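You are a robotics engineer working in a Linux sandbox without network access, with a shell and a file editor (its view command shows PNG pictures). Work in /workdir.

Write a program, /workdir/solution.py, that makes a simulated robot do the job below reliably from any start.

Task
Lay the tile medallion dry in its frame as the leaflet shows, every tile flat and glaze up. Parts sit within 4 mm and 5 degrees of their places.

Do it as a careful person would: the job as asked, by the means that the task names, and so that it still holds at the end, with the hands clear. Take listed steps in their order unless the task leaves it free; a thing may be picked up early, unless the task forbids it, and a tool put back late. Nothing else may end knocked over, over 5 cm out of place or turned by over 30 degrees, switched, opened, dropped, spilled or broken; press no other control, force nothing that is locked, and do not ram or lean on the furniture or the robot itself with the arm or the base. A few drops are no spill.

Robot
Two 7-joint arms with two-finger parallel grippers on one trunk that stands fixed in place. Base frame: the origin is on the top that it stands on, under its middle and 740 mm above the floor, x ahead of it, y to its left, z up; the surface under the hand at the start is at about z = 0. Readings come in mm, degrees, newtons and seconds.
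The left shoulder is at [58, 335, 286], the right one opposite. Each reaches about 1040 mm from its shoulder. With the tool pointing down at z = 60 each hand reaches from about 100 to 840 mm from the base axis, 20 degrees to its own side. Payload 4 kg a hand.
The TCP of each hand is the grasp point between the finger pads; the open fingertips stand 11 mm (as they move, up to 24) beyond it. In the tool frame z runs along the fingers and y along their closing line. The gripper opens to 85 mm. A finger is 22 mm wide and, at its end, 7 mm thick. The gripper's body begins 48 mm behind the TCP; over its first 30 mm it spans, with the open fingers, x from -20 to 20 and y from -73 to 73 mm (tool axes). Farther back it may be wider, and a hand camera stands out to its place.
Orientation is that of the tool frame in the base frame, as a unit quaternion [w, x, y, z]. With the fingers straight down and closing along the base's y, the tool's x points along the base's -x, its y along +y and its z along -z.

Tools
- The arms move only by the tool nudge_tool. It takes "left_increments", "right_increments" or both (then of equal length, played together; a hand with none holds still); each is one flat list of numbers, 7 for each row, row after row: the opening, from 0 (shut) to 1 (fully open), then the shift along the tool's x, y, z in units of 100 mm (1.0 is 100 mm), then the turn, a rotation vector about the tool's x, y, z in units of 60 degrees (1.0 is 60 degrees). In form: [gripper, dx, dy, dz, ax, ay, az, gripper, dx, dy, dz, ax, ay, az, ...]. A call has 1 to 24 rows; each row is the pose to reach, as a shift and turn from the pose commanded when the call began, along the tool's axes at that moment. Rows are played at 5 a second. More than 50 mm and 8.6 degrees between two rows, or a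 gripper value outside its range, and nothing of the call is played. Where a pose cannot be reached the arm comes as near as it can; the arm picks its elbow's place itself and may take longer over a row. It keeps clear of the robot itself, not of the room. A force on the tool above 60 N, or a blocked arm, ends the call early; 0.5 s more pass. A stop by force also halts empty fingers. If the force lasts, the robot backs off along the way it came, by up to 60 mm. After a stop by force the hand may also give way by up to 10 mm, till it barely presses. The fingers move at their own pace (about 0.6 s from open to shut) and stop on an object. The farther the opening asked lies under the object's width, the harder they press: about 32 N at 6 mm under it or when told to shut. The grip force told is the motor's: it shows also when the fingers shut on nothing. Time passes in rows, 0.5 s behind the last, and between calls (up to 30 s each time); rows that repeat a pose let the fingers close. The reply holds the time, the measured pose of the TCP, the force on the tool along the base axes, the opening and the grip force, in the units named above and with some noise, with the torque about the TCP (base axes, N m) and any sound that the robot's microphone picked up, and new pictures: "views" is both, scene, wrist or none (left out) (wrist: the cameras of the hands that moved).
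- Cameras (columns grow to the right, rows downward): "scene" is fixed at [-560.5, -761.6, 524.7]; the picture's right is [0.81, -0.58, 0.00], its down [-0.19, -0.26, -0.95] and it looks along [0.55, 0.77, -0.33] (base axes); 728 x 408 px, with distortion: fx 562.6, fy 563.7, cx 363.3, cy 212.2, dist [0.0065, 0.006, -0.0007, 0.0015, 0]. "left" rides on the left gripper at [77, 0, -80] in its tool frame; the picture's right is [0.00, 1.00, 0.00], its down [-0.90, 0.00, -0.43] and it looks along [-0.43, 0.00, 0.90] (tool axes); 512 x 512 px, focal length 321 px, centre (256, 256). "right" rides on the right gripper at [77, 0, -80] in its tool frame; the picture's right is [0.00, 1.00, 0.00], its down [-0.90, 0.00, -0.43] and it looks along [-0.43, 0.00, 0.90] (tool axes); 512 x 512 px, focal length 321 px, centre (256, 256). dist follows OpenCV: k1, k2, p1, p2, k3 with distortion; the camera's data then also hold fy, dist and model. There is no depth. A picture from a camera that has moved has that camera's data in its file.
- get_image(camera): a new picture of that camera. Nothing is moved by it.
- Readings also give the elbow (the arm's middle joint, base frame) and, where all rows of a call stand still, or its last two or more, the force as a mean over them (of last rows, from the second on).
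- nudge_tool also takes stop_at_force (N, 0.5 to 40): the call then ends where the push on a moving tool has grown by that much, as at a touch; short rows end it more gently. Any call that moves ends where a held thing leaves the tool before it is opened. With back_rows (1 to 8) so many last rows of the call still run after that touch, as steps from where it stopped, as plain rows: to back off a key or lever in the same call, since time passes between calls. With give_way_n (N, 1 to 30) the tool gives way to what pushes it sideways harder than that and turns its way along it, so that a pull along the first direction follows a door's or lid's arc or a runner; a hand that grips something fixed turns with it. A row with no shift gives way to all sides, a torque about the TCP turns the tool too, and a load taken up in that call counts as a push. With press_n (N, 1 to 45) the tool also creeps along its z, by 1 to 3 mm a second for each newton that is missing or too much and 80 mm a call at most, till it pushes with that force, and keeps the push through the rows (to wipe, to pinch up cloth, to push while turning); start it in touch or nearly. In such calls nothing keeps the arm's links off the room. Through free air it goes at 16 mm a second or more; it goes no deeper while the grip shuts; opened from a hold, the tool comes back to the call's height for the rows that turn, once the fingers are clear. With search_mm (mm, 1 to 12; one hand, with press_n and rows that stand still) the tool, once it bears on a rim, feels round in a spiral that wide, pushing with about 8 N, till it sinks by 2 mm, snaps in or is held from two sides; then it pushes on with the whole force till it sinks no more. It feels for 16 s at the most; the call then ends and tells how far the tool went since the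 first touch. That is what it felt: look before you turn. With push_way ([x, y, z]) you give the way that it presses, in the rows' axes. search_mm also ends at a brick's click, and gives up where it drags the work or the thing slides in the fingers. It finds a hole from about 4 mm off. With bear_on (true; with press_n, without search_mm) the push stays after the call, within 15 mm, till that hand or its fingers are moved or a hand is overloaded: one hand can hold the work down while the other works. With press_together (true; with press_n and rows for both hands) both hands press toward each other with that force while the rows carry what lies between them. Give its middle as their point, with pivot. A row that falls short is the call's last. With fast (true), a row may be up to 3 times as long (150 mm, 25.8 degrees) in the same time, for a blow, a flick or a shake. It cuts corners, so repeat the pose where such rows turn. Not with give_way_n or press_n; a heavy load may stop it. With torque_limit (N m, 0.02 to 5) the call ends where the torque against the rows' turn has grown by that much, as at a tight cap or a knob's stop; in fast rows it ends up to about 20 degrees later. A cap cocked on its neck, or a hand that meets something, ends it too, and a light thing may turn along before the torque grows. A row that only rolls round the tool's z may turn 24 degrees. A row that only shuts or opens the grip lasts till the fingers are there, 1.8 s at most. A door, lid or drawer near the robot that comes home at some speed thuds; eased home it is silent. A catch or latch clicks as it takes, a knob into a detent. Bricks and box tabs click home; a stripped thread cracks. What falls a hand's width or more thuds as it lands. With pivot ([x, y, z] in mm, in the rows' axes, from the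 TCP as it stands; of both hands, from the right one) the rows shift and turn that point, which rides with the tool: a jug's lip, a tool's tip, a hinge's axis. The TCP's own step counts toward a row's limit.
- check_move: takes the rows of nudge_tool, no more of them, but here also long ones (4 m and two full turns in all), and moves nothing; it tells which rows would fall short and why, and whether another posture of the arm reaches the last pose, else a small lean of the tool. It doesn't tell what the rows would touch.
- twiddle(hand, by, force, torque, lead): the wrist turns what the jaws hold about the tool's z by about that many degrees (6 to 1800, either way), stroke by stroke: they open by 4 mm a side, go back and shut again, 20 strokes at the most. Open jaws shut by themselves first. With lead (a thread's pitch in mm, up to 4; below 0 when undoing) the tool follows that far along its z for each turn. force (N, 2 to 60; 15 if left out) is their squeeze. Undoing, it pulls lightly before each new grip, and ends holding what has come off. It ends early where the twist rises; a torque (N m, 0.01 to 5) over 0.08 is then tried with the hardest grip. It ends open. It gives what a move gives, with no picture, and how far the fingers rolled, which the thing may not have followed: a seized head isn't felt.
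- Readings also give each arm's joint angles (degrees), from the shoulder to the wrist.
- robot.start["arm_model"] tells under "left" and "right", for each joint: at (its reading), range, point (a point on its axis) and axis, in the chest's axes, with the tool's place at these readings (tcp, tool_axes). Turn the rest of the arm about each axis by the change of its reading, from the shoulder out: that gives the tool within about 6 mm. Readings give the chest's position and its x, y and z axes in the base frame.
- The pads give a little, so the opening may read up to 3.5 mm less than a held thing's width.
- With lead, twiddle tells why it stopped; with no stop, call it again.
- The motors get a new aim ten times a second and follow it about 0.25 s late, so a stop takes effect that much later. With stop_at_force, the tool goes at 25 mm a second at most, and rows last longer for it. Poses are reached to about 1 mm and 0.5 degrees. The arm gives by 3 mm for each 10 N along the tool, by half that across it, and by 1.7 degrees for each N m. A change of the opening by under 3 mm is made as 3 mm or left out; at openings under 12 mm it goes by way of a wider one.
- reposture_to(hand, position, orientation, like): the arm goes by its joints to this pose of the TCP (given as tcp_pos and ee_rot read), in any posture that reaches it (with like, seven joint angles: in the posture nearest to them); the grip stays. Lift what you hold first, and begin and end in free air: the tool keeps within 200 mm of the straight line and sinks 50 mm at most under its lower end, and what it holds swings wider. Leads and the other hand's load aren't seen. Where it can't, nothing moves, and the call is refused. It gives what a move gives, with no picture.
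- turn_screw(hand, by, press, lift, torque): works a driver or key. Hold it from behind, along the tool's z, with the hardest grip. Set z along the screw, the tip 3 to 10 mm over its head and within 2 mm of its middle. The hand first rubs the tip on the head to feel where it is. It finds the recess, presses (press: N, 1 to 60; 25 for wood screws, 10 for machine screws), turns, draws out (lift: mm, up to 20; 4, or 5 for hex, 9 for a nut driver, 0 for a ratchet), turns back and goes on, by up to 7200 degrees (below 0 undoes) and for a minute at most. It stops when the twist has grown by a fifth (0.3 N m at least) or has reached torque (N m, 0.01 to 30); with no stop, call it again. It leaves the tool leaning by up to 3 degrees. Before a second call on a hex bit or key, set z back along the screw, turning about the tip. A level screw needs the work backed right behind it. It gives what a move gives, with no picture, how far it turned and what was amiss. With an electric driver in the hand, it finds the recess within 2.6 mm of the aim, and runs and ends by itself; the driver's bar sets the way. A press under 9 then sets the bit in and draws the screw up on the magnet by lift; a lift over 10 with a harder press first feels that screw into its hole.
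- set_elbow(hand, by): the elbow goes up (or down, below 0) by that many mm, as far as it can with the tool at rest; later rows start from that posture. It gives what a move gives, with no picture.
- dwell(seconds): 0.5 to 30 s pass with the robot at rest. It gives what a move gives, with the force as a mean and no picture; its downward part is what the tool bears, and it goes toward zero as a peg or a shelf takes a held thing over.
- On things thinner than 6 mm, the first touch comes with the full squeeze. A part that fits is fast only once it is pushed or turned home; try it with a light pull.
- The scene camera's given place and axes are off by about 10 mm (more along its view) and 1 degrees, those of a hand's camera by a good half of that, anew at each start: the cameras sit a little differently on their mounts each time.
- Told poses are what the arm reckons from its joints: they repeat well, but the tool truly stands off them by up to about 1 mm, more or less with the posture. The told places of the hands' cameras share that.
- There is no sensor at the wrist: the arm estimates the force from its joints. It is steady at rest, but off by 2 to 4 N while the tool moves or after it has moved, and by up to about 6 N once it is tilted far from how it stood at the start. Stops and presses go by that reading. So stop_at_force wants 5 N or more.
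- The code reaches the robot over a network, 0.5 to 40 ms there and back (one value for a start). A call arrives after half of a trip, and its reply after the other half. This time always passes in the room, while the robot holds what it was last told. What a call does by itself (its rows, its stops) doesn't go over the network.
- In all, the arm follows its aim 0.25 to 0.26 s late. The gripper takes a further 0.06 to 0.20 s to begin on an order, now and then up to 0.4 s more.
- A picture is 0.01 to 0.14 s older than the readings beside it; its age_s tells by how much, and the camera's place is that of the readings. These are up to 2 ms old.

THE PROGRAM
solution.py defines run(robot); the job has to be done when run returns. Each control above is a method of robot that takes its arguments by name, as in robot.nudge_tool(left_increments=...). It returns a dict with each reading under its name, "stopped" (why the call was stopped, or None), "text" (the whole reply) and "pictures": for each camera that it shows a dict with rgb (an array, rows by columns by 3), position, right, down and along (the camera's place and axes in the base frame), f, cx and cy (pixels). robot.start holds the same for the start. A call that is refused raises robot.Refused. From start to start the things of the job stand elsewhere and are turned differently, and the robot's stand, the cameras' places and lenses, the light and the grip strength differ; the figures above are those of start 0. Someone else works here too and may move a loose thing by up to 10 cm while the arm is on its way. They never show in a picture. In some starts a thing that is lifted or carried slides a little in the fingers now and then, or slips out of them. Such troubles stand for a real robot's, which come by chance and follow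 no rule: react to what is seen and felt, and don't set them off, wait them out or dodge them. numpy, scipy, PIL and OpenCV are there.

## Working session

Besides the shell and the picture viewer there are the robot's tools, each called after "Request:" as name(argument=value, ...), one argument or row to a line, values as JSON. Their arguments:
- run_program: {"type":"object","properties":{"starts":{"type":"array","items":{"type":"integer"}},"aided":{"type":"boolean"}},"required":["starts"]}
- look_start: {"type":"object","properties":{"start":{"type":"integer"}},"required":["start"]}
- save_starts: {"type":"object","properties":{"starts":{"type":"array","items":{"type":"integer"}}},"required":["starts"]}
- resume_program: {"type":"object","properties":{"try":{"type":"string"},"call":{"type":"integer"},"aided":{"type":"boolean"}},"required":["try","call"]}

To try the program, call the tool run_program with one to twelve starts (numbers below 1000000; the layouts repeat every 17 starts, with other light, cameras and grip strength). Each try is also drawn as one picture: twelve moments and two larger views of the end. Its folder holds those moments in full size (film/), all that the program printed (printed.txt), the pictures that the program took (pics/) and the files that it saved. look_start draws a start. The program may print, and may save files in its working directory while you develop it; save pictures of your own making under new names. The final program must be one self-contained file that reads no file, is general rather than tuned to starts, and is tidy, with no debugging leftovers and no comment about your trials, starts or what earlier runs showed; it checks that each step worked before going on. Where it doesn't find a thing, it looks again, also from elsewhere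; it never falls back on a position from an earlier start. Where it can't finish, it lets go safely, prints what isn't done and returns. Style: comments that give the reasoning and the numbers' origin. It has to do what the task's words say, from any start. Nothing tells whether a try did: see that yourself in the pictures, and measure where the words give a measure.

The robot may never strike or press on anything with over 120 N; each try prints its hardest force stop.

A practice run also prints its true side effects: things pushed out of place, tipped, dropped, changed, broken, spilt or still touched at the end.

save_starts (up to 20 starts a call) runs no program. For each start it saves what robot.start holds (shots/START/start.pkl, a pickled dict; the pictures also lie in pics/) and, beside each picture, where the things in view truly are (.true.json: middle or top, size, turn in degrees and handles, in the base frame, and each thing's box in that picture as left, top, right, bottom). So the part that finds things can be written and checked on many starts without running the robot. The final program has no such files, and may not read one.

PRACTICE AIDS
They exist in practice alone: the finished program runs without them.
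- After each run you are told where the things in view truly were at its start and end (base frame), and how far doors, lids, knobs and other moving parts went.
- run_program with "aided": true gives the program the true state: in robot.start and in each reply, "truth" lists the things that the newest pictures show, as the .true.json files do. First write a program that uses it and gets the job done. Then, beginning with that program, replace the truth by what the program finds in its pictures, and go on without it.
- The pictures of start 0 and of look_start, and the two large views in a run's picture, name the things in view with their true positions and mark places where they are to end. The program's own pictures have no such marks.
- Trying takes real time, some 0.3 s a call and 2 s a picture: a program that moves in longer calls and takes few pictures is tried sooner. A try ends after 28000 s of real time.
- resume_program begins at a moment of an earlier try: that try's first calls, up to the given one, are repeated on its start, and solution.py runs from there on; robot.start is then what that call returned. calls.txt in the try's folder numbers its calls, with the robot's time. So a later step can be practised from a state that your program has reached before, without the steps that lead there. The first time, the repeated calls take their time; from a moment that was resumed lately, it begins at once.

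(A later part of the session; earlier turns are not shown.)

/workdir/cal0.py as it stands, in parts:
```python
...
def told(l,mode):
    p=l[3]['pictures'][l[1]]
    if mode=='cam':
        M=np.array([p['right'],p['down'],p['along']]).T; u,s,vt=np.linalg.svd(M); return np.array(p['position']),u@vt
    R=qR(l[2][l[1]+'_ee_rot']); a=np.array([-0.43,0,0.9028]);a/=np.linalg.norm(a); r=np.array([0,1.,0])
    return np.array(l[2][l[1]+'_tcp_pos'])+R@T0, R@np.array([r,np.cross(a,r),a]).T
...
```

View /workdir/v/a.png

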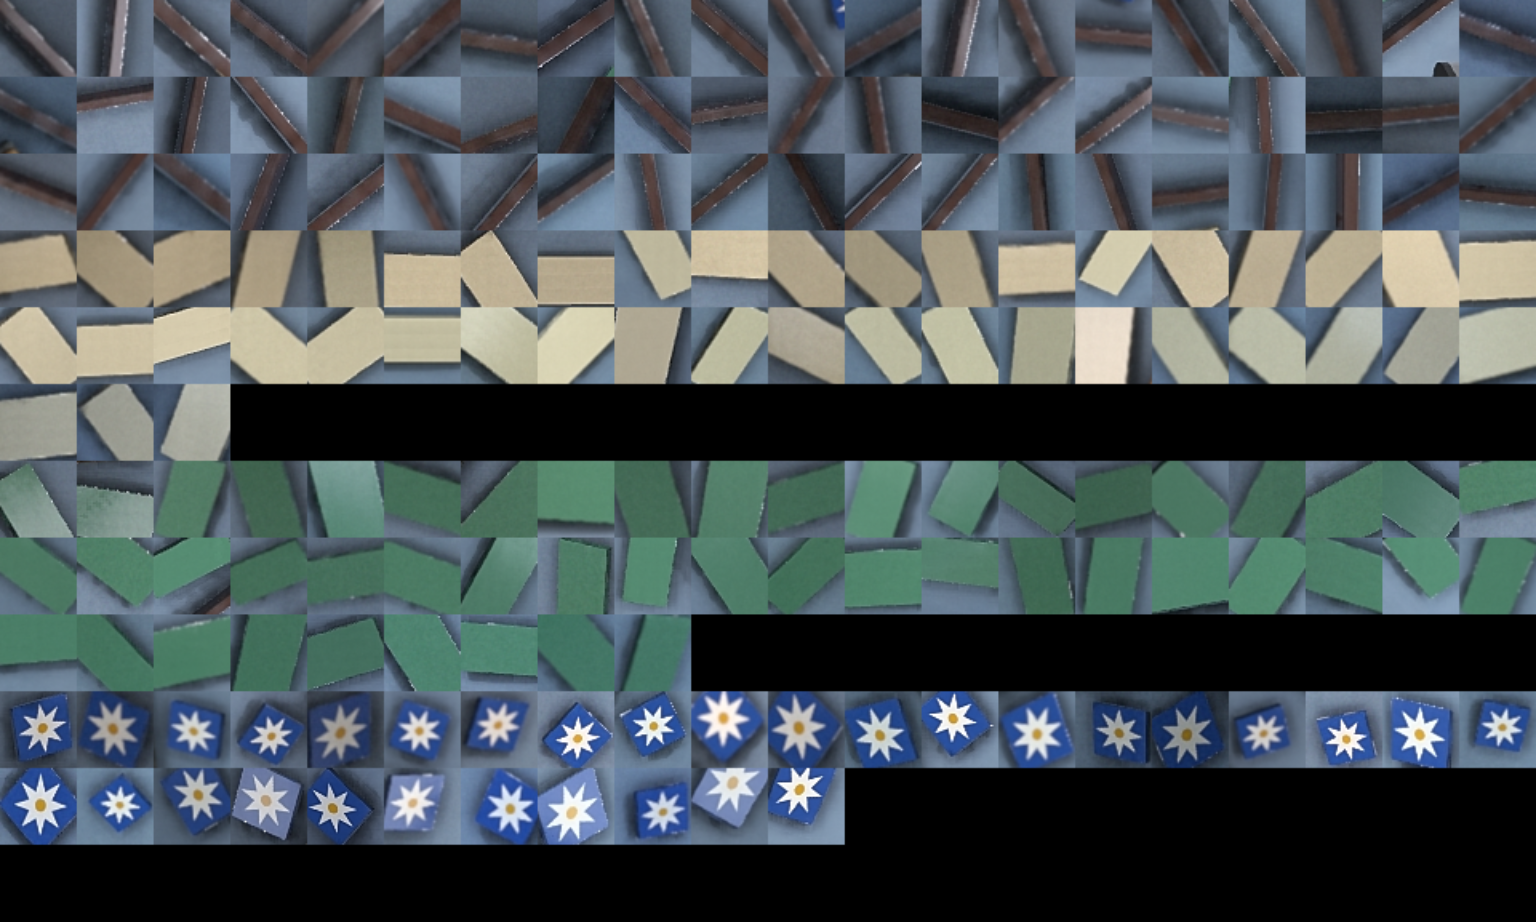

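```bash
mkdir -p /workdir/src; cd /workdir/src; cat > 00_head.py <<'E'
"""Lay the tile medallion dry in its frame, in the order of the leaflet's steps.

Units are mm, degrees and newtons; places are in the base frame unless a comment says otherwise.

The joints of the medallion are about 1 mm wide, which is less than the arms and the cameras are
off. So each hand camera is first calibrated on the frame, heights are felt for with the
fingertips, and a tile is steered to its place by pictures that show it together with the frame.
"""
import itertools
import math
from collections import namedtuple

import cv2
import numpy as np
from scipy.ndimage import gaussian_filter1d
from scipy.optimize import least_squares
from scipy.spatial.transform import Rotation

# ---------------------------------------------------------------------------------------------
# The kit
# ---------------------------------------------------------------------------------------------

# Length, width, height, and the radius to which the top edges are rounded.
Size = namedtuple("Size", "length width height rounding")
SIZES = {
    "green": Size(99.0, 49.0, 10.0, 0.5),
    "cream": Size(99.0, 49.0, 10.0, 0.5),
    "star": Size(49.0, 49.0, 10.0, 0.5),
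    "pencil": Size(163.0, 13.0, 20.0, 4.0),
}

# The frame: half widths of its opening, of its rails' outside and of the board under them, and
# the heights of its floor and of the rails' top over the table.
INNER, OUTER, BOARD = 90.0, 110.0, 113.0
FLOOR, RIM = 12.0, 22.0

# The leaflet's steps 2 to 8. u runs to the right and v toward the rail marked TOP, from the
# frame's middle; turn is the direction of the tile's length. The wall tiles lie on a 50 mm grid
# round the star, and each pencil tile runs into one corner. home is the way, in u and v, in which
# a tile has something to lie against when its turn comes.
Slot = namedtuple("Slot", "name kind u v turn home")
SLOTS = (
    Slot("upper green tile", "green", 25.0, 50.0, 0.0, (0, 0)),
    Slot("star tile", "star", 0.0, 0.0, 90.0, (0, 1)),
    Slot("left cream tile", "cream", -50.0, 25.0, 90.0, (1, 0)),
    Slot("lower green tile", "green", -25.0, -50.0, 0.0, (0, 1)),
    Slot("right cream tile", "cream", 50.0, -25.0, 90.0, (-1, 1)),
    Slot("top pencil tile", "pencil", 7.0, 82.0, 0.0, (1, 0)),
    Slot("left pencil tile", "pencil", -82.0, 7.0, 90.0, (0, 1)),
    Slot("bottom pencil tile", "pencil", -7.0, -82.0, 0.0, (-1, 0)),
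    Slot("right pencil tile", "pencil", 82.0, -7.0, 90.0, (0, 0)),
)

# The leaflet is an A3 sheet that leans back on a foot.
LEAFLET_WIDTH, LEAFLET_DEPTH, LEAFLET_HEIGHT, LEAFLET_LEAN = 420.0, 193.0, 265.0, 27.0


class Trouble(Exception):
    """A step did not work; the message says what was seen or felt."""


# ---------------------------------------------------------------------------------------------
# Geometry
# ---------------------------------------------------------------------------------------------

UP = np.array([0.0, 0.0, 1.0])
FINGERS_DOWN = np.diag([-1.0, 1.0, -1.0])


def wrap(angle, period=360.0):
    return (angle + period / 2) % period - period / 2


def ramp(value, zero, one):
    return np.clip((value - zero) / (one - zero), 0.0, 1.0)


def turned(yaw, pitch=0.0, roll=0.0):
    return Rotation.from_euler("ZYX", [yaw, pitch, roll], degrees=True).as_matrix()


class Pose:
    """A place p and axes R (as columns)."""

    def __init__(self, p, R):
        self.p, self.R = np.array(p, float), np.array(R, float)

    @staticmethod
    def level(x, y, z, yaw):
        return Pose([x, y, z], turned(yaw))

    @staticmethod
    def tool(p, yaw, pitch=0.0, roll=0.0):
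        """Fingers down at yaw 0, with the camera on the -x side; pitch swings them toward it."""
        return Pose(p, turned(yaw, pitch, roll) @ FINGERS_DOWN)

    def __mul__(self, other):
        return Pose(self.p + self.R @ other.p, self.R @ other.R)

    def __call__(self, points):
        return np.asarray(points, float) @ self.R.T + self.p

    def inverse(self):
        return Pose(-self.R.T @ self.p, self.R.T)

    def shifted(self, by):
        return Pose(self.p + by, self.R)

    def at_height(self, z):
        return Pose([self.p[0], self.p[1], z], self.R)

    def varied(self, x):
        """Shifted by x[:3] along its own axes and turned about them by the vector x[3:]."""
        return self * Pose(x[:3], Rotation.from_rotvec(x[3:], degrees=True).as_matrix())

    def flattened(self, z):
        return Pose.level(self.p[0], self.p[1], z, self.yaw)

    @property
    def yaw(self):
        return math.degrees(math.atan2(self.R[1, 0], self.R[0, 0]))

    @property
    def tilt(self):
        return math.degrees(math.acos(min(1.0, abs(self.R[2, 2]))))

    @property
    def tool_angles(self):
        return Rotation.from_matrix(self.R @ FINGERS_DOWN).as_euler("ZYX", degrees=True)


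def angle_between(a, b):
    return math.degrees(Rotation.from_matrix(a.R.T @ b.R).magnitude())


def box_corners(xs, ys, zs):
    return np.array(list(itertools.product(xs, ys, zs)), float)


def plan_distance(points, pose, length, width):
    """How far points lie outside a rectangle, seen from above (below 0 inside it)."""
    local = np.abs(pose.flattened(0).inverse()(points)[..., :2]) - [length / 2, width / 2]
    return np.linalg.norm(np.maximum(local, 0), axis=-1) + np.minimum(local.max(-1), 0)


def tip_reach(opening):
    """How far the fingertips stand beyond the TCP: 24 mm shut, 11 mm open, on a 60 mm link."""
    return math.sqrt(60.0 ** 2 - (opening / 2 - 5.0) ** 2) - 35.8


class Tile:
    """A tile as last seen. Its pose is the middle of its underside, with x along its length."""

    def __init__(self, kind, pose, score=1.0):
        self.kind, self.pose, self.score = kind, pose, score
        self.size = SIZES[kind]

    def corners(self):
        length, width, height, _ = self.size
        return self.pose(box_corners((-length / 2, length / 2), (-width / 2, width / 2), (0, height)))

    def distance(self, points):
        return plan_distance(points, self.pose, self.size.length, self.size.width)


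E
cat > 10_vision.py <<'E'
# ---------------------------------------------------------------------------------------------
# Pictures
# ---------------------------------------------------------------------------------------------

# Pictures are balanced so that the blue table top has this colour; that cancels the cast and the
# brightness of each camera, and all colour limits below are relative to it.
TABLE_RGB = np.array([105.0, 125.0, 147.0], np.float32)

# Per kind, weights on red, green and blue that make it brighter than all it may lie next to.
# Glare adds white, which those for green and blue cancel.
CONTRAST = {
    "green": (-0.7, 1.2, -0.5),
    "cream": (0.2, 1.0, -0.4),
    "star": (-0.5, -0.4, 0.9),
    "pencil": (1.0, -0.9, -0.6),
    "wood": (1.0, 0.0, -0.4),
}


class Camera:
    """A hand camera: where it is told to be on the tool, and how far it is off that."""

    def __init__(self, picture, tool):
        self.mount = tool.inverse() * told_pose(picture)
        self.error = np.zeros(6)
        self.calibrated = False
        self.table_rgb = TABLE_RGB

    def balance(self, views):
        """Take the table's colour as the commonest one on the table just before the robot."""
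        x, y = np.meshgrid(np.arange(120, 480, 6.0), np.arange(-360, 360, 6.0))
        points = np.stack([x, y, 0 * x], -1).reshape(-1, 3)
        samples = []
        for view in views:
            uv = view.project(points)
            u, v = uv[view.shows(uv)].round().astype(int).T
            samples.append(cv2.blur(view.raw, (3, 3))[v, u])
        logs = np.log(np.vstack(samples) + 4.0)
        hue = logs[:, [0, 2]] - logs[:, [1]]
        mode = np.median(hue, axis=0)
        for radius in (0.15, 0.1, 0.06, 0.06):
            near = np.linalg.norm(hue - mode, axis=1) < radius
            mode = hue[near].mean(0)
        self.table_rgb = (np.exp(np.median(logs[near], axis=0)) - 4.0).astype(np.float32)


def told_pose(picture):
    axes = np.array([picture["right"], picture["down"], picture["along"]]).T
    return Pose(picture["position"], Rotation.from_matrix(axes).as_matrix())


class View:
    """One picture of a hand camera."""

    def __init__(self, camera, picture, opening):
        self.camera, self.opening = camera, opening
        self.raw = np.asarray(picture["rgb"], np.float32)
        self.told = told_pose(picture)
        self.tool = self.told * camera.mount.inverse()
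        self.f = float(picture["f"])
        self.centre = np.array([picture["cx"], picture["cy"]]) - 0.5
        self.refresh()

    def refresh(self):
        """Take up the camera's latest calibration, and mask the gripper."""
        self.pose = self.told.varied(self.camera.error)
        self.rgb = self.raw * (TABLE_RGB / self.camera.table_rgb)
        self.open = np.ones(self.raw.shape[:2], np.uint8)
        self._classes = None
        gap, tip = self.opening / 2, tip_reach(self.opening)
        slack = 1.2 if self.camera.calibrated else 7.0
        self.hide(self.tool(box_corners((-38, 38), (-45, 45), (-70, -52))))
        for side in (-1, 1):
            pad = box_corners((-11 - slack, 11 + slack), (gap - slack, gap + 7 + slack), (tip - 39, tip + slack))
            back = box_corners((-9 - slack, 9 + slack), (gap + 6, gap + 15 + slack), (tip - 39, tip - 5))
            links = np.vstack([box_corners((-20, 20), (gap + 1 - slack, gap + 38), (tip - 38 + slack,)),
                               box_corners((-20, 20), (5, 75), (-55,))])
            for part in (pad, back, links):
                self.hide(self.tool(part * [1, side, 1]))

    def hide(self, corners, mask=None):
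        uv = np.clip(self.project(corners), -3000, 3000).round().astype(np.int32)
        cv2.fillConvexPoly(self.open if mask is None else mask, cv2.convexHull(uv), 0)

    def project(self, points, pose=None):
        pose = pose or self.pose
        q = (np.asarray(points, float) - pose.p) @ pose.R
        return q[..., :2] / np.maximum(q[..., 2:], 1.0) * self.f + self.centre

    def shows(self, uv, mask=None):
        mask = self.open if mask is None else mask
        rows, columns = mask.shape
        u, v = uv[..., 0], uv[..., 1]
        inside = (u > 2) & (v > 2) & (u < columns - 3) & (v < rows - 3)
        return inside & (mask[np.clip(v, 0, rows - 1).astype(int), np.clip(u, 0, columns - 1).astype(int)] > 0)

    def sample(self, image, points):
        """The image at a two-dimensional array of points, and which of them it shows."""
        uv = np.clip(self.project(points), -9, 9999).astype(np.float32)
        return cv2.remap(image, uv, None, cv2.INTER_LINEAR), self.shows(uv)

    def contrast(self, kind):
        return self.rgb @ np.array(CONTRAST[kind], np.float32)

    def classes(self):
        """For each material, from 0 to 1, how much each pixel looks like it."""
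        if self._classes is None:
            logs = np.log((cv2.GaussianBlur(self.rgb, (0, 0), 0.8) + 4.0) / (TABLE_RGB + 4.0))
            red, light, blue = logs[..., 0] - logs[..., 1], logs[..., 1], logs[..., 2] - logs[..., 1]
            # Against the table, (red, blue) is about (-0.3, -0.35) for green, (0.2, -0.3) for
            # cream, (0.45, -0.6) for wood, (0.5, -0.2) for brown and (0.15, -0.16) for grey.
            # Glare draws each of them toward grey.
            wood = ramp(red, 0.25, 0.35) * ramp(blue, -0.33, -0.43)
            self._classes = {
                "table": ramp(np.hypot(red, blue), 0.16, 0.10) * ramp(light, -1.5, -1.2),
                "wood": wood * ramp(light, -0.9, -0.6),
                "green": ramp(blue, -0.08, -0.16) * ramp(red, 0.08, 0.01),
                "cream": ramp(blue, -0.12, -0.2) * ramp(red, 0.06, 0.12) * (1 - wood) * ramp(light, -0.05, 0.15),
                "pencil": ramp(red, 0.14, 0.26) * (1 - wood) * ramp(light, 0.3, 0.1) * ramp(red + blue, -0.05, 0.05),
                "blue": ramp(blue, 0.07, 0.16),
                "white": ramp(light, 0.1, 0.35),
            }
        return self._classes


class Grid:
    """A level raster, rows along y and columns along x, on which pictures are laid out."""

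    def __init__(self, low, high, cell):
        self.low, self.cell = np.array(low, float), cell
        self.xy = np.stack(np.meshgrid(np.arange(low[0], high[0], cell), np.arange(low[1], high[1], cell)), -1)

    def points(self, z):
        return np.dstack([self.xy, np.full(self.xy.shape[:2], z)])

    def best_pose(self, layers, yaws, score):
        """Where and how turned a pattern of boxes fits best, as (score, x, y, yaw).

        score is given a function mean(layer, length, width, dx, dy), which averages a layer over a
        box of the pattern for all of the pattern's places at once.
        """
        rows, columns = self.xy.shape[:2]
        side = int(math.hypot(rows, columns)) + 2
        best = (-math.inf, 0.0, 0.0, 0.0)
        for yaw in yaws:
            back = np.zeros((2, 3))
            back[:, :2] = turned(yaw)[:2, :2]
            back[:, 2] = np.array([columns, rows]) / 2 - back[:, :2] @ [side / 2, side / 2]
            upright = [cv2.warpAffine(layer.astype(np.float32), back, (side, side),
                                      flags=cv2.INTER_LINEAR | cv2.WARP_INVERSE_MAP) for layer in layers]

            def mean(layer, length, width, dx=0.0, dy=0.0):
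                box = tuple(2 * int(extent / self.cell / 2) + 1 for extent in (length, width))
                means = cv2.blur(upright[layer], box, borderType=cv2.BORDER_CONSTANT)
                return np.roll(means, (-round(dy / self.cell), -round(dx / self.cell)), (0, 1))

            _, top, _, where = cv2.minMaxLoc(score(mean))
            if top > best[0]:
                best = (top, *(self.low + self.cell * (back @ [*where, 1])), yaw)
        return best


def work_area(cell):
    """All of the table that the arms can get at."""
    return Grid((-200, -900), (1200, 900), cell)


def ring_mean(mean, layer, length, width, band):
    """The mean over a band round a box."""
    inner, outer = length * width, (length + 2 * band) * (width + 2 * band)
    return (mean(layer, length + 2 * band, width + 2 * band) * outer
            - mean(layer, length, width) * inner) / (outer - inner)


# ---------------------------------------------------------------------------------------------
# Finding things by their colour and shape, to a few millimetres
# ---------------------------------------------------------------------------------------------

def find_frame(views):
    """The frame as a square ring of wood, or None. Its turn is known to a quarter only."""
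    grid = work_area(4.0)
    wood, seen = 0.0, 0.01
    for view in views:
        layer, shown = view.sample(view.classes()["wood"], grid.points(RIM))
        wood, seen = wood + layer * shown, seen + shown

    def score(mean):
        sides = [mean(0, 2 * INNER, 20, 0, s * 100) for s in (-1, 1)] + [mean(0, 20, 2 * INNER, s * 100) for s in (-1, 1)]
        return (np.mean(sides, 0) + np.min(sides, 0)) / 2 - mean(0, 150, 150)

    fit, x, y, yaw = grid.best_pose([wood / seen], np.arange(0, 90, 2.0), score)
    return Pose.level(x, y, 0, yaw) if fit > 0.25 else None


def turn_to_top(frame, views):
    """The frame's pose turned so that its y points at the rail with the dark lettering."""
    u, v = np.meshgrid(np.arange(-36, 36, 0.5), np.arange(INNER + 4, OUTER - 4, 0.5))
    strip = np.dstack([u, v, np.full(u.shape, RIM)])
    choices = [frame.varied([0, 0, 0, 0, 0, 90 * k]) for k in range(4)]
    ink = []
    for choice in choices:
        shares = [0.0]
        for view in views:
            red, shown = view.sample(view.rgb[..., 0], choice(strip))
            if shown.all():
                shares.append(np.mean(red < 0.62 * np.percentile(red, 70)))
        ink.append(np.median(shares[1:] or shares))
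    order = np.argsort(ink)
    if ink[order[-1]] < ink[order[-2]] + 0.04:
        return None
    return choices[order[-1]]


def map_table(views):
    """On a raster of the work area, where some picture shows bare table."""
    grid = work_area(4.0)
    bare = np.zeros(grid.xy.shape[:2], np.float32)
    for view in views:
        layer, shown = view.sample(view.classes()["table"], grid.points(0))
        bare = np.maximum(bare, layer * shown)
    return grid, bare


def find_leaflet(grid, table, frame):
    """The middle of the leaflet's lower edge, with x pointing out of its face, or None.

    It is the patch of its size that hides the table while the table shows before and beside it.
    """
    def score(mean):
        before = mean(0, 16, LEAFLET_WIDTH, 12)
        behind = mean(0, 24, LEAFLET_WIDTH - 10, -14) + mean(0, 110, LEAFLET_WIDTH - 10, -60)
        beside = [mean(0, 50, 24, -25, s * (LEAFLET_WIDTH / 2 + 16)) for s in (-1, 1)]
        return (before + beside[0] + beside[1]) / 3 - behind

    # It stands to be read by one who works at the frame, so it faces the way from TOP to bottom.
    fit, x, y, yaw = grid.best_pose([table], frame.yaw - 90 + np.arange(-44, 45, 2.0), score)
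    return Pose.level(x, y, 0, yaw) if fit > 0.55 else None


def find_tiles(view, grid, allowed, kinds=SIZES):
    """The tiles lying on the table that a picture shows, within the allowed cells of a raster."""
    found = []
    for kind in kinds:
        length, width, height, _ = SIZES[kind]
        points = grid.points(height if kind != "pencil" else 0.7 * height)
        glaze, shown = view.sample(view.classes()["blue" if kind == "star" else kind], points)
        white = view.sample(view.classes()["white"], points)[0] * shown
        glaze = glaze * shown * allowed
        blobs = cv2.morphologyEx((glaze > 0.5).astype(np.uint8), cv2.MORPH_CLOSE, np.ones((3, 3), np.uint8))
        _, labels, stats, _ = cv2.connectedComponentsWithStats(blobs)

        def score(mean):
            around = ring_mean(mean, 0, length + 4, width + 6, 8)
            if kind == "star":  # a blue border, and white in the middle
                return np.minimum(ring_mean(mean, 0, 37, 37, 6) / 0.85, 1.6 * mean(1, 22, 22)) - around
            return mean(0, length - 2, width - 2) - around

        for label, (column, row, columns, rows, cells) in enumerate(stats):
            share = cells * grid.cell ** 2 / (length * width)
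            if label == 0 or not 0.35 < share < 6:
                continue
            pad = int(20 / grid.cell)
            window = np.s_[max(row - pad, 0):row + rows + pad, max(column - pad, 0):column + columns + pad]
            xy = grid.xy[window]
            patch = Grid(xy[0, 0], xy[-1, -1] + grid.cell / 2, grid.cell)
            rest = glaze[window] * cv2.dilate((labels[window] == label).astype(np.uint8), np.ones((3, 3), np.uint8))
            # Tiles of one kind that touch make one blob: take them out of it one by one.
            for _ in range(3):
                layers = [rest, white[window]]
                yaw = patch.best_pose(layers, np.arange(0, 90 if kind == "star" else 180, 5.0), score)[3]
                fit, x, y, yaw = patch.best_pose(layers, yaw + np.arange(-3, 3.1, 1.0), score)
                if fit < 0.55:
                    break
                tile = Tile(kind, Pose.level(x, y, 0, yaw), fit)
                rest = rest * (tile.distance(patch.points(0)) > 3)
                if view.shows(view.project(tile.corners())).mean() < 0.9:
                    tile.score -= 0.3
                found.append(tile)
                if rest.sum() * grid.cell ** 2 < 0.5 * length * width:
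                    break
    return found


# ---------------------------------------------------------------------------------------------
# Measuring things by their edges, to a few tenths of a millimetre
# ---------------------------------------------------------------------------------------------

# Points on a thing's edges in its own axes, the level way out of it there, and the edge's number.
Outline = namedtuple("Outline", "points outward side")
Fit = namedtuple("Fit", "pose support seen marks")


def join_edges(edges):
    """An outline from (outward direction, distance from the middle, height, half length) each."""
    points, outward, side = [], [], []
    for number, (normal, distance, z, half) in enumerate(edges):
        normal = np.array(normal, float)
        along = np.linspace(-half, half, max(7, int(half / 1.5)))
        points.append(normal * distance + UP * z + np.outer(along, np.cross(UP, normal)))
        outward.append(np.tile(normal, (len(along), 1)))
        side.append(np.full(len(along), number))
    return Outline(np.vstack(points), np.vstack(outward), np.concatenate(side))


SIDES = ((1, 0, 0), (0, 1, 0), (-1, 0, 0), (0, -1, 0))
FRAME_OUTLINE = join_edges([(side, OUTER, RIM, OUTER - 4) for side in SIDES]
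                           + [(-np.array(side), -INNER, RIM, INNER - 4) for side in SIDES])


def tile_outline(tile, view):
    """A tile's upper edges; a rounded one is seen where the line of sight grazes it."""
    length, width, height, radius = tile.size
    eye = tile.pose.inverse()(view.pose.p)
    edges = []
    for side in SIDES:
        distance, half = (length / 2, width / 2) if side[0] else (width / 2, length / 2)
        graze = max(0.0, math.atan2(distance - eye @ side, eye[2] - height))
        edges.append((side, distance - radius * (1 - math.cos(graze)),
                      height - radius * (1 - math.sin(graze)), half - max(radius, 2.0)))
    return join_edges(edges)


def trace_edges(view, image, mask, pose, outline, reach):
    """Look across each outline point, up to reach pixels off, for the image's steepest fall."""
    uv = view.project(pose(outline.points))
    along = view.project(pose(outline.points + np.cross(UP, outline.outward))) - uv
    along /= np.linalg.norm(along, axis=1, keepdims=True) + 1e-9
    normal = along[:, ::-1] * [1, -1]
    normal *= np.sign(np.sum((view.project(pose(outline.points + outline.outward)) - uv) * normal, 1))[:, None]
    offsets = np.arange(-reach - 3, reach + 3.01, 0.25)
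    across = uv[:, None] + normal[:, None] * offsets[:, None]
    profile = np.mean([cv2.remap(image, np.clip(across + along[:, None] * step, -9, 9999).astype(np.float32), None,
                                 cv2.INTER_LINEAR, borderMode=cv2.BORDER_REPLICATE) for step in (-2, -1, 0, 1, 2)], 0)
    fall = -4 * gaussian_filter1d(profile, 2.5, axis=1, order=1)
    peaks = (fall >= np.roll(fall, 1, 1)) & (fall > np.roll(fall, -1, 1)) & (np.abs(offsets) <= reach)
    best = np.argmax(fall * peaks * np.exp(-0.5 * (offsets / reach) ** 2), axis=1).clip(1, len(offsets) - 2)
    rows = np.arange(len(uv))
    before, peak, after = fall[rows, best - 1], fall[rows, best], fall[rows, best + 1]
    offset = offsets[best] + 0.125 * np.clip((after - before) / (2 * peak - before - after + 1e-6), -1, 1)
    spots = uv + normal * offset[:, None]
    shown = view.shows(uv + 2 * normal, mask) & view.shows(uv - 2 * normal, mask)
    # The grain alone makes falls of up to about 1.5 grey levels a pixel.
    return spots, normal, shown, shown & view.shows(spots, mask) & peaks[rows, best] & (peak > 2.0)


def fit_outline(view, kind, pose, outline, spread, reach, hidden=()):
    """Move an outline from pose onto the picture's edges.

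    spread is how far the pose may be off along and about each of its axes, and reach the same in
    pixels. hidden lists the corners of things in the way. The result tells, edge by edge, how many
    points are in view and what share of these lies on an edge of the picture.
    """
    image, mask = view.contrast(kind), view.open.copy()
    for corners in hidden:
        view.hide(corners, mask)
    # An edge's points share their errors, so each edge counts as four points good to 0.3 pixels.
    weight = np.sqrt(4 / np.bincount(outline.side))[outline.side] / 0.3
    spread, x = np.array(spread, float), np.zeros(6)
    for reach in (reach, max(reach / 2, 3), max(reach / 4, 3), 2.5):
        spots, normal, shown, good = trace_edges(view, image, mask, pose.varied(x), outline, reach)

        def misses(x):
            return np.sum((view.project(pose.varied(x)(outline.points)) - spots) * normal, 1)

        for scale in (reach / 2, reach / 4, reach / 5):
            miss = misses(x)
            slope = np.stack([(misses(x + step) - miss) / 0.01 for step in np.eye(6) * 0.01], 1)
            trust = good * weight ** 2 / (1 + (miss / scale) ** 2) ** 2
            x -= np.linalg.solve(slope.T * trust @ slope + np.diag(spread ** -2),
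                                 slope.T * trust @ miss + x / spread ** 2)
    on_edge = good & (np.abs(misses(x)) < 1.2)
    seen = np.bincount(outline.side, shown)
    support = np.bincount(outline.side, on_edge) / np.maximum(seen, 1)
    return Fit(pose.varied(x), support, seen, (outline.points[on_edge], spots[on_edge], normal[on_edge]))


def share_on_edges(fit):
    return fit.support @ fit.seen / max(fit.seen.sum(), 1)


def calibrate(camera, views, frame):
    """Find the camera's error on its mount from pictures of the frame with the hand turned.

    Returns the frame's pose as this arm reckons it, or None if the pictures do not agree.
    """
    marks = []
    for view in views:
        fit = fit_outline(view, "wood", frame, FRAME_OUTLINE, (15, 15, 15, 2, 2, 3), 24)
        fit = fit_outline(view, "wood", fit.pose, FRAME_OUTLINE, (8, 8, 8, 2, 2, 2), 8)
        if share_on_edges(fit) > 0.6 and np.sum(fit.support * fit.seen > 15) >= 5:
            marks.append((view, *fit.marks))
    if len(marks) < 3:
        return None

    def placed(x):
        return frame.varied([x[6], x[7], 0, 0, 0, x[8]])

    def misses(x):
        each = [np.sum((view.project(placed(x)(points), view.told.varied(x[:6])) - spots) * normal, 1)
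                for view, points, spots, normal in marks]
        # The mount is good to about 6 mm and 0.6 degrees; that settles what the pictures leave open.
        return np.concatenate(each + [2 * x[:6] / [6, 6, 10, 0.6, 0.6, 0.6]])

    result = least_squares(misses, np.r_[camera.error, 0, 0, 0], loss="soft_l1")
    if np.median(np.abs(result.fun)) > 1.2:
        return None
    camera.error, camera.calibrated = result.x[:6], True
    return placed(result.x)


E
cd ..; cat > t_survey.py <<'E'
import pickle,glob,json,time,sys
exec(open('src/00_head.py').read()+open('src/10_vision.py').read())
np.set_printoptions(suppress=True,precision=1,linewidth=150)
def qR(q): return Rotation.from_quat([q[1],q[2],q[3],q[0]]).as_matrix()
maps=[]
for f in sorted(glob.glob('runs/00[67]_*/log.pkl')):
    st=int(f.split('start')[1].split('/')[0]); t0=time.time()
    T=json.load(open(f'shots/{st%17}/pics/000_scene.true.json'))['things']
    cams={};V={'left':[],'right':[]}
    for tag,h,last,r in pickle.load(open(f,'rb')):
        p=r['pictures'][h]
        if h not in cams: cams[h]=Camera(p,Pose(last[h+'_tcp_pos'],qR(last[h+'_ee_rot'])))
        V[h].append(View(cams[h],p,85))
    for h in V: cams[h].balance(V[h])
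    A=V['left']+V['right']
    for v in A: v.refresh()
    fr=find_frame(A)
    Lf=[t for t in T if t['name']=='leaflet'][0]
    for k in range(4):
        if abs(wrap(fr.yaw+90*k-Lf['yaw']))<45: fr=fr.varied([0,0,0,0,0,90*k]); break
    g,tb=map_table(A); lf=find_leaflet(g,tb,fr)
    tl=Pose.level(*Lf['centre'][:2],0,Lf['yaw']-90).varied([96.5,0,0,0,0,0])
    e=tl.inverse()*lf if lf else None
    G=work_area(2.)
    top=cv2.morphologyEx((tb>.5).astype(np.uint8),cv2.MORPH_CLOSE,cv2.getStructuringElement(cv2.MORPH_ELLIPSE,(21,21)))
    allowed=cv2.resize(top,G.xy.shape[1::-1])*(plan_distance(G.points(0),fr,220,220)>2)
    D=[t for v in A for t in find_tiles(v,G,allowed)]
    s=''
    for t in T:
        if t['name']=='leaflet': continue
        k=[k for k in SIZES if k in t['name']][0]
        m=[d for d in D if d.kind==k and np.linalg.norm(d.pose.p[:2]-t['centre'][:2])<30]; D=[d for d in D if d not in m]
        if m: b=max(m,key=lambda d:d.score); s+=f" {k[0]}{len(m)}:{b.score:.2f}/{np.linalg.norm(b.pose.p[:2]-t['centre'][:2]):.0f}/{wrap(b.pose.yaw-t['yaw'],90 if k=='star' else 180):.0f}"
        else: s+=f' MISSING {k} {t["centre"]}'
    print(st,fr.p[:2],round(fr.yaw),'leaf',e and (e.p[:2],round(e.yaw)),s,[(d.kind,d.pose.p[:2],round(d.score,2)) for d in D],round(time.time()-t0,1))
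    maps.append(cv2.resize((tb*200+top*50).astype(np.uint8),None,fx=.8,fy=.8))
while len(maps)%7: maps.append(maps[0]*0)
cv2.imwrite('v/a.png',np.vstack([np.hstack(maps[i:i+7]) for i in range(0,len(maps),7)]))
E
python3 t_survey.py
```

```text
17 [308. 260.] -90 leaf (array([-10.5,   4. ]), 0)  s2:1.11/10/0 g1:0.95/6/-1 p4:0.99/2/-1 c2:0.99/8/-1 p1:0.99/5/-1 g4:1.00/10/0 p4:1.00/12/-1 c3:0.99/3/0 p2:1.00/11/-1 [] 2.6
18 [312.  16.] -90 leaf (array([-7.1, -4.2]), 1)  s4:1.12/12/1 g2:0.98/4/0 p2:0.95/3/1 c3:0.98/17/0 p2:0.99/4/0 g2:1.00/17/0 p2:0.96/21/0 c4:1.00/1/1 p3:0.96/17/0 [] 2.4
19 [316. 160.] -90 leaf (array([-15.4,  -4.6]), 1)  s4:1.12/3/0 g3:0.95/6/0 p2:0.99/11/0 c2:0.99/8/0 p1:0.98/9/1 g3:0.99/1/-1 p3:0.97/2/-1 c4:1.00/15/0 p2:0.97/2/-1 [('pencil', array([410.3, 455.4]), 0.67)] 2.4
20 [308. 164.] -90 leaf (array([-4., -3.]), -1)  s2:1.08/3/-1 g2:0.99/4/-0 p2:0.97/6/0 c3:1.00/5/1 p2:0.98/8/0 g2:1.00/4/0 p2:0.97/3/0 c3:1.00/5/0 p2:0.97/4/0 [] 2.4
21 [256. -88.] -90 leaf (array([-1.5, -1.3]), 1)  s2:1.11/3/0 g3:0.99/7/-1 p2:0.97/4/1 c3:1.00/4/0 p2:0.93/5/0 g4:0.99/2/-1 p2:0.98/5/0 c3:0.99/4/0 p2:1.00/4/-0 [] 2.4
22 [508.  44.] 180 leaf (array([6.8, 0.8]), 0)  s2:1.11/10/-1 g2:0.97/6/0 p1:0.98/11/0 c4:1.01/2/0 p2:0.83/3/0 g3:1.00/10/-1 p2:0.97/7/0 c1:1.01/4/0 p3:0.99/10/0 [] 2.4
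23 [320. -48.] -90 leaf (array([-16.8,  -0.2]), 1)  s1:1.09/13/1 g2:1.00/8/-1 p2:0.96/8/0 c2:1.00/20/2 p3:0.97/4/-1 g4:1.00/16/1 p3:0.98/22/1 c4:1.00/6/0 p2:0.99/20/1 [] 2.4
24 [500.  40.] 180 leaf (array([-0.1,  4.1]), 1)  s3:1.02/3/0 g2:0.98/5/0 p2:0.74/13/-1 c2:0.99/13/-1 p1:0.96/17/-1 g4:1.00/16/-1 p3:0.95/16/-1 c2:0.97/10/-1 p2:1.00/4/0 [('cream', array([ 466., -484.]), 0.64), ('pencil', array([945.6, 122.8]), 0.4), ('cream', array([ 464.9, -475.4]), 0.55)] 2.4
25 [264.   8.] -90 leaf (array([-8.5, -2.5]), -1)  s2:1.11/5/1 g2:0.98/6/0 p2:0.99/6/0 c2:1.00/8/0 p1:0.97/6/0 g3:1.00/4/0 p3:0.97/2/0 c3:0.99/6/0 p4:0.98/2/0 [] 2.4
26 [308. 252.] -90 leaf (array([-9.4,  5.5]), -1)  s4:1.12/1/1 g2:0.97/10/-1 p3:0.97/10/0 c4:0.99/9/1 p1:0.97/8/-1 g4:1.00/7/1 p2:0.96/4/0 c2:1.00/11/0 p3:0.99/10/0 [] 2.7
27 [264. 108.] -90 leaf (array([-14.5,   0.5]), 2)  s1:1.12/3/1 g3:0.96/3/-1 p3:0.99/3/0 c2:0.99/14/0 p2:0.95/0/0 g2:1.00/18/0 p3:0.97/16/0 c3:1.00/0/-1 p1:0.94/21/0 [] 2.6
28 [312. 156.] -90 leaf (array([-3.4,  2.4]), -1)  s3:1.09/4/1 g4:0.99/9/-1 p2:0.98/7/-1 c2:1.00/4/0 p1:0.97/6/-1 g4:0.99/2/0 p2:1.00/7/1 c3:1.00/6/-2 p2:1.00/6/1 [('pencil', array([295.9, 602.6]), 0.26)] 2.7
29 [564.  96.] 180 leaf (array([ 0.6, -2.8]), 0)  s4:1.12/6/0 g1:0.99/8/0 p2:0.97/5/0 c2:1.00/8/1 p1:0.97/4/1 g3:0.99/7/0 p4:0.99/8/1 c2:0.98/7/0 p3:0.97/3/0 [] 2.7
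```

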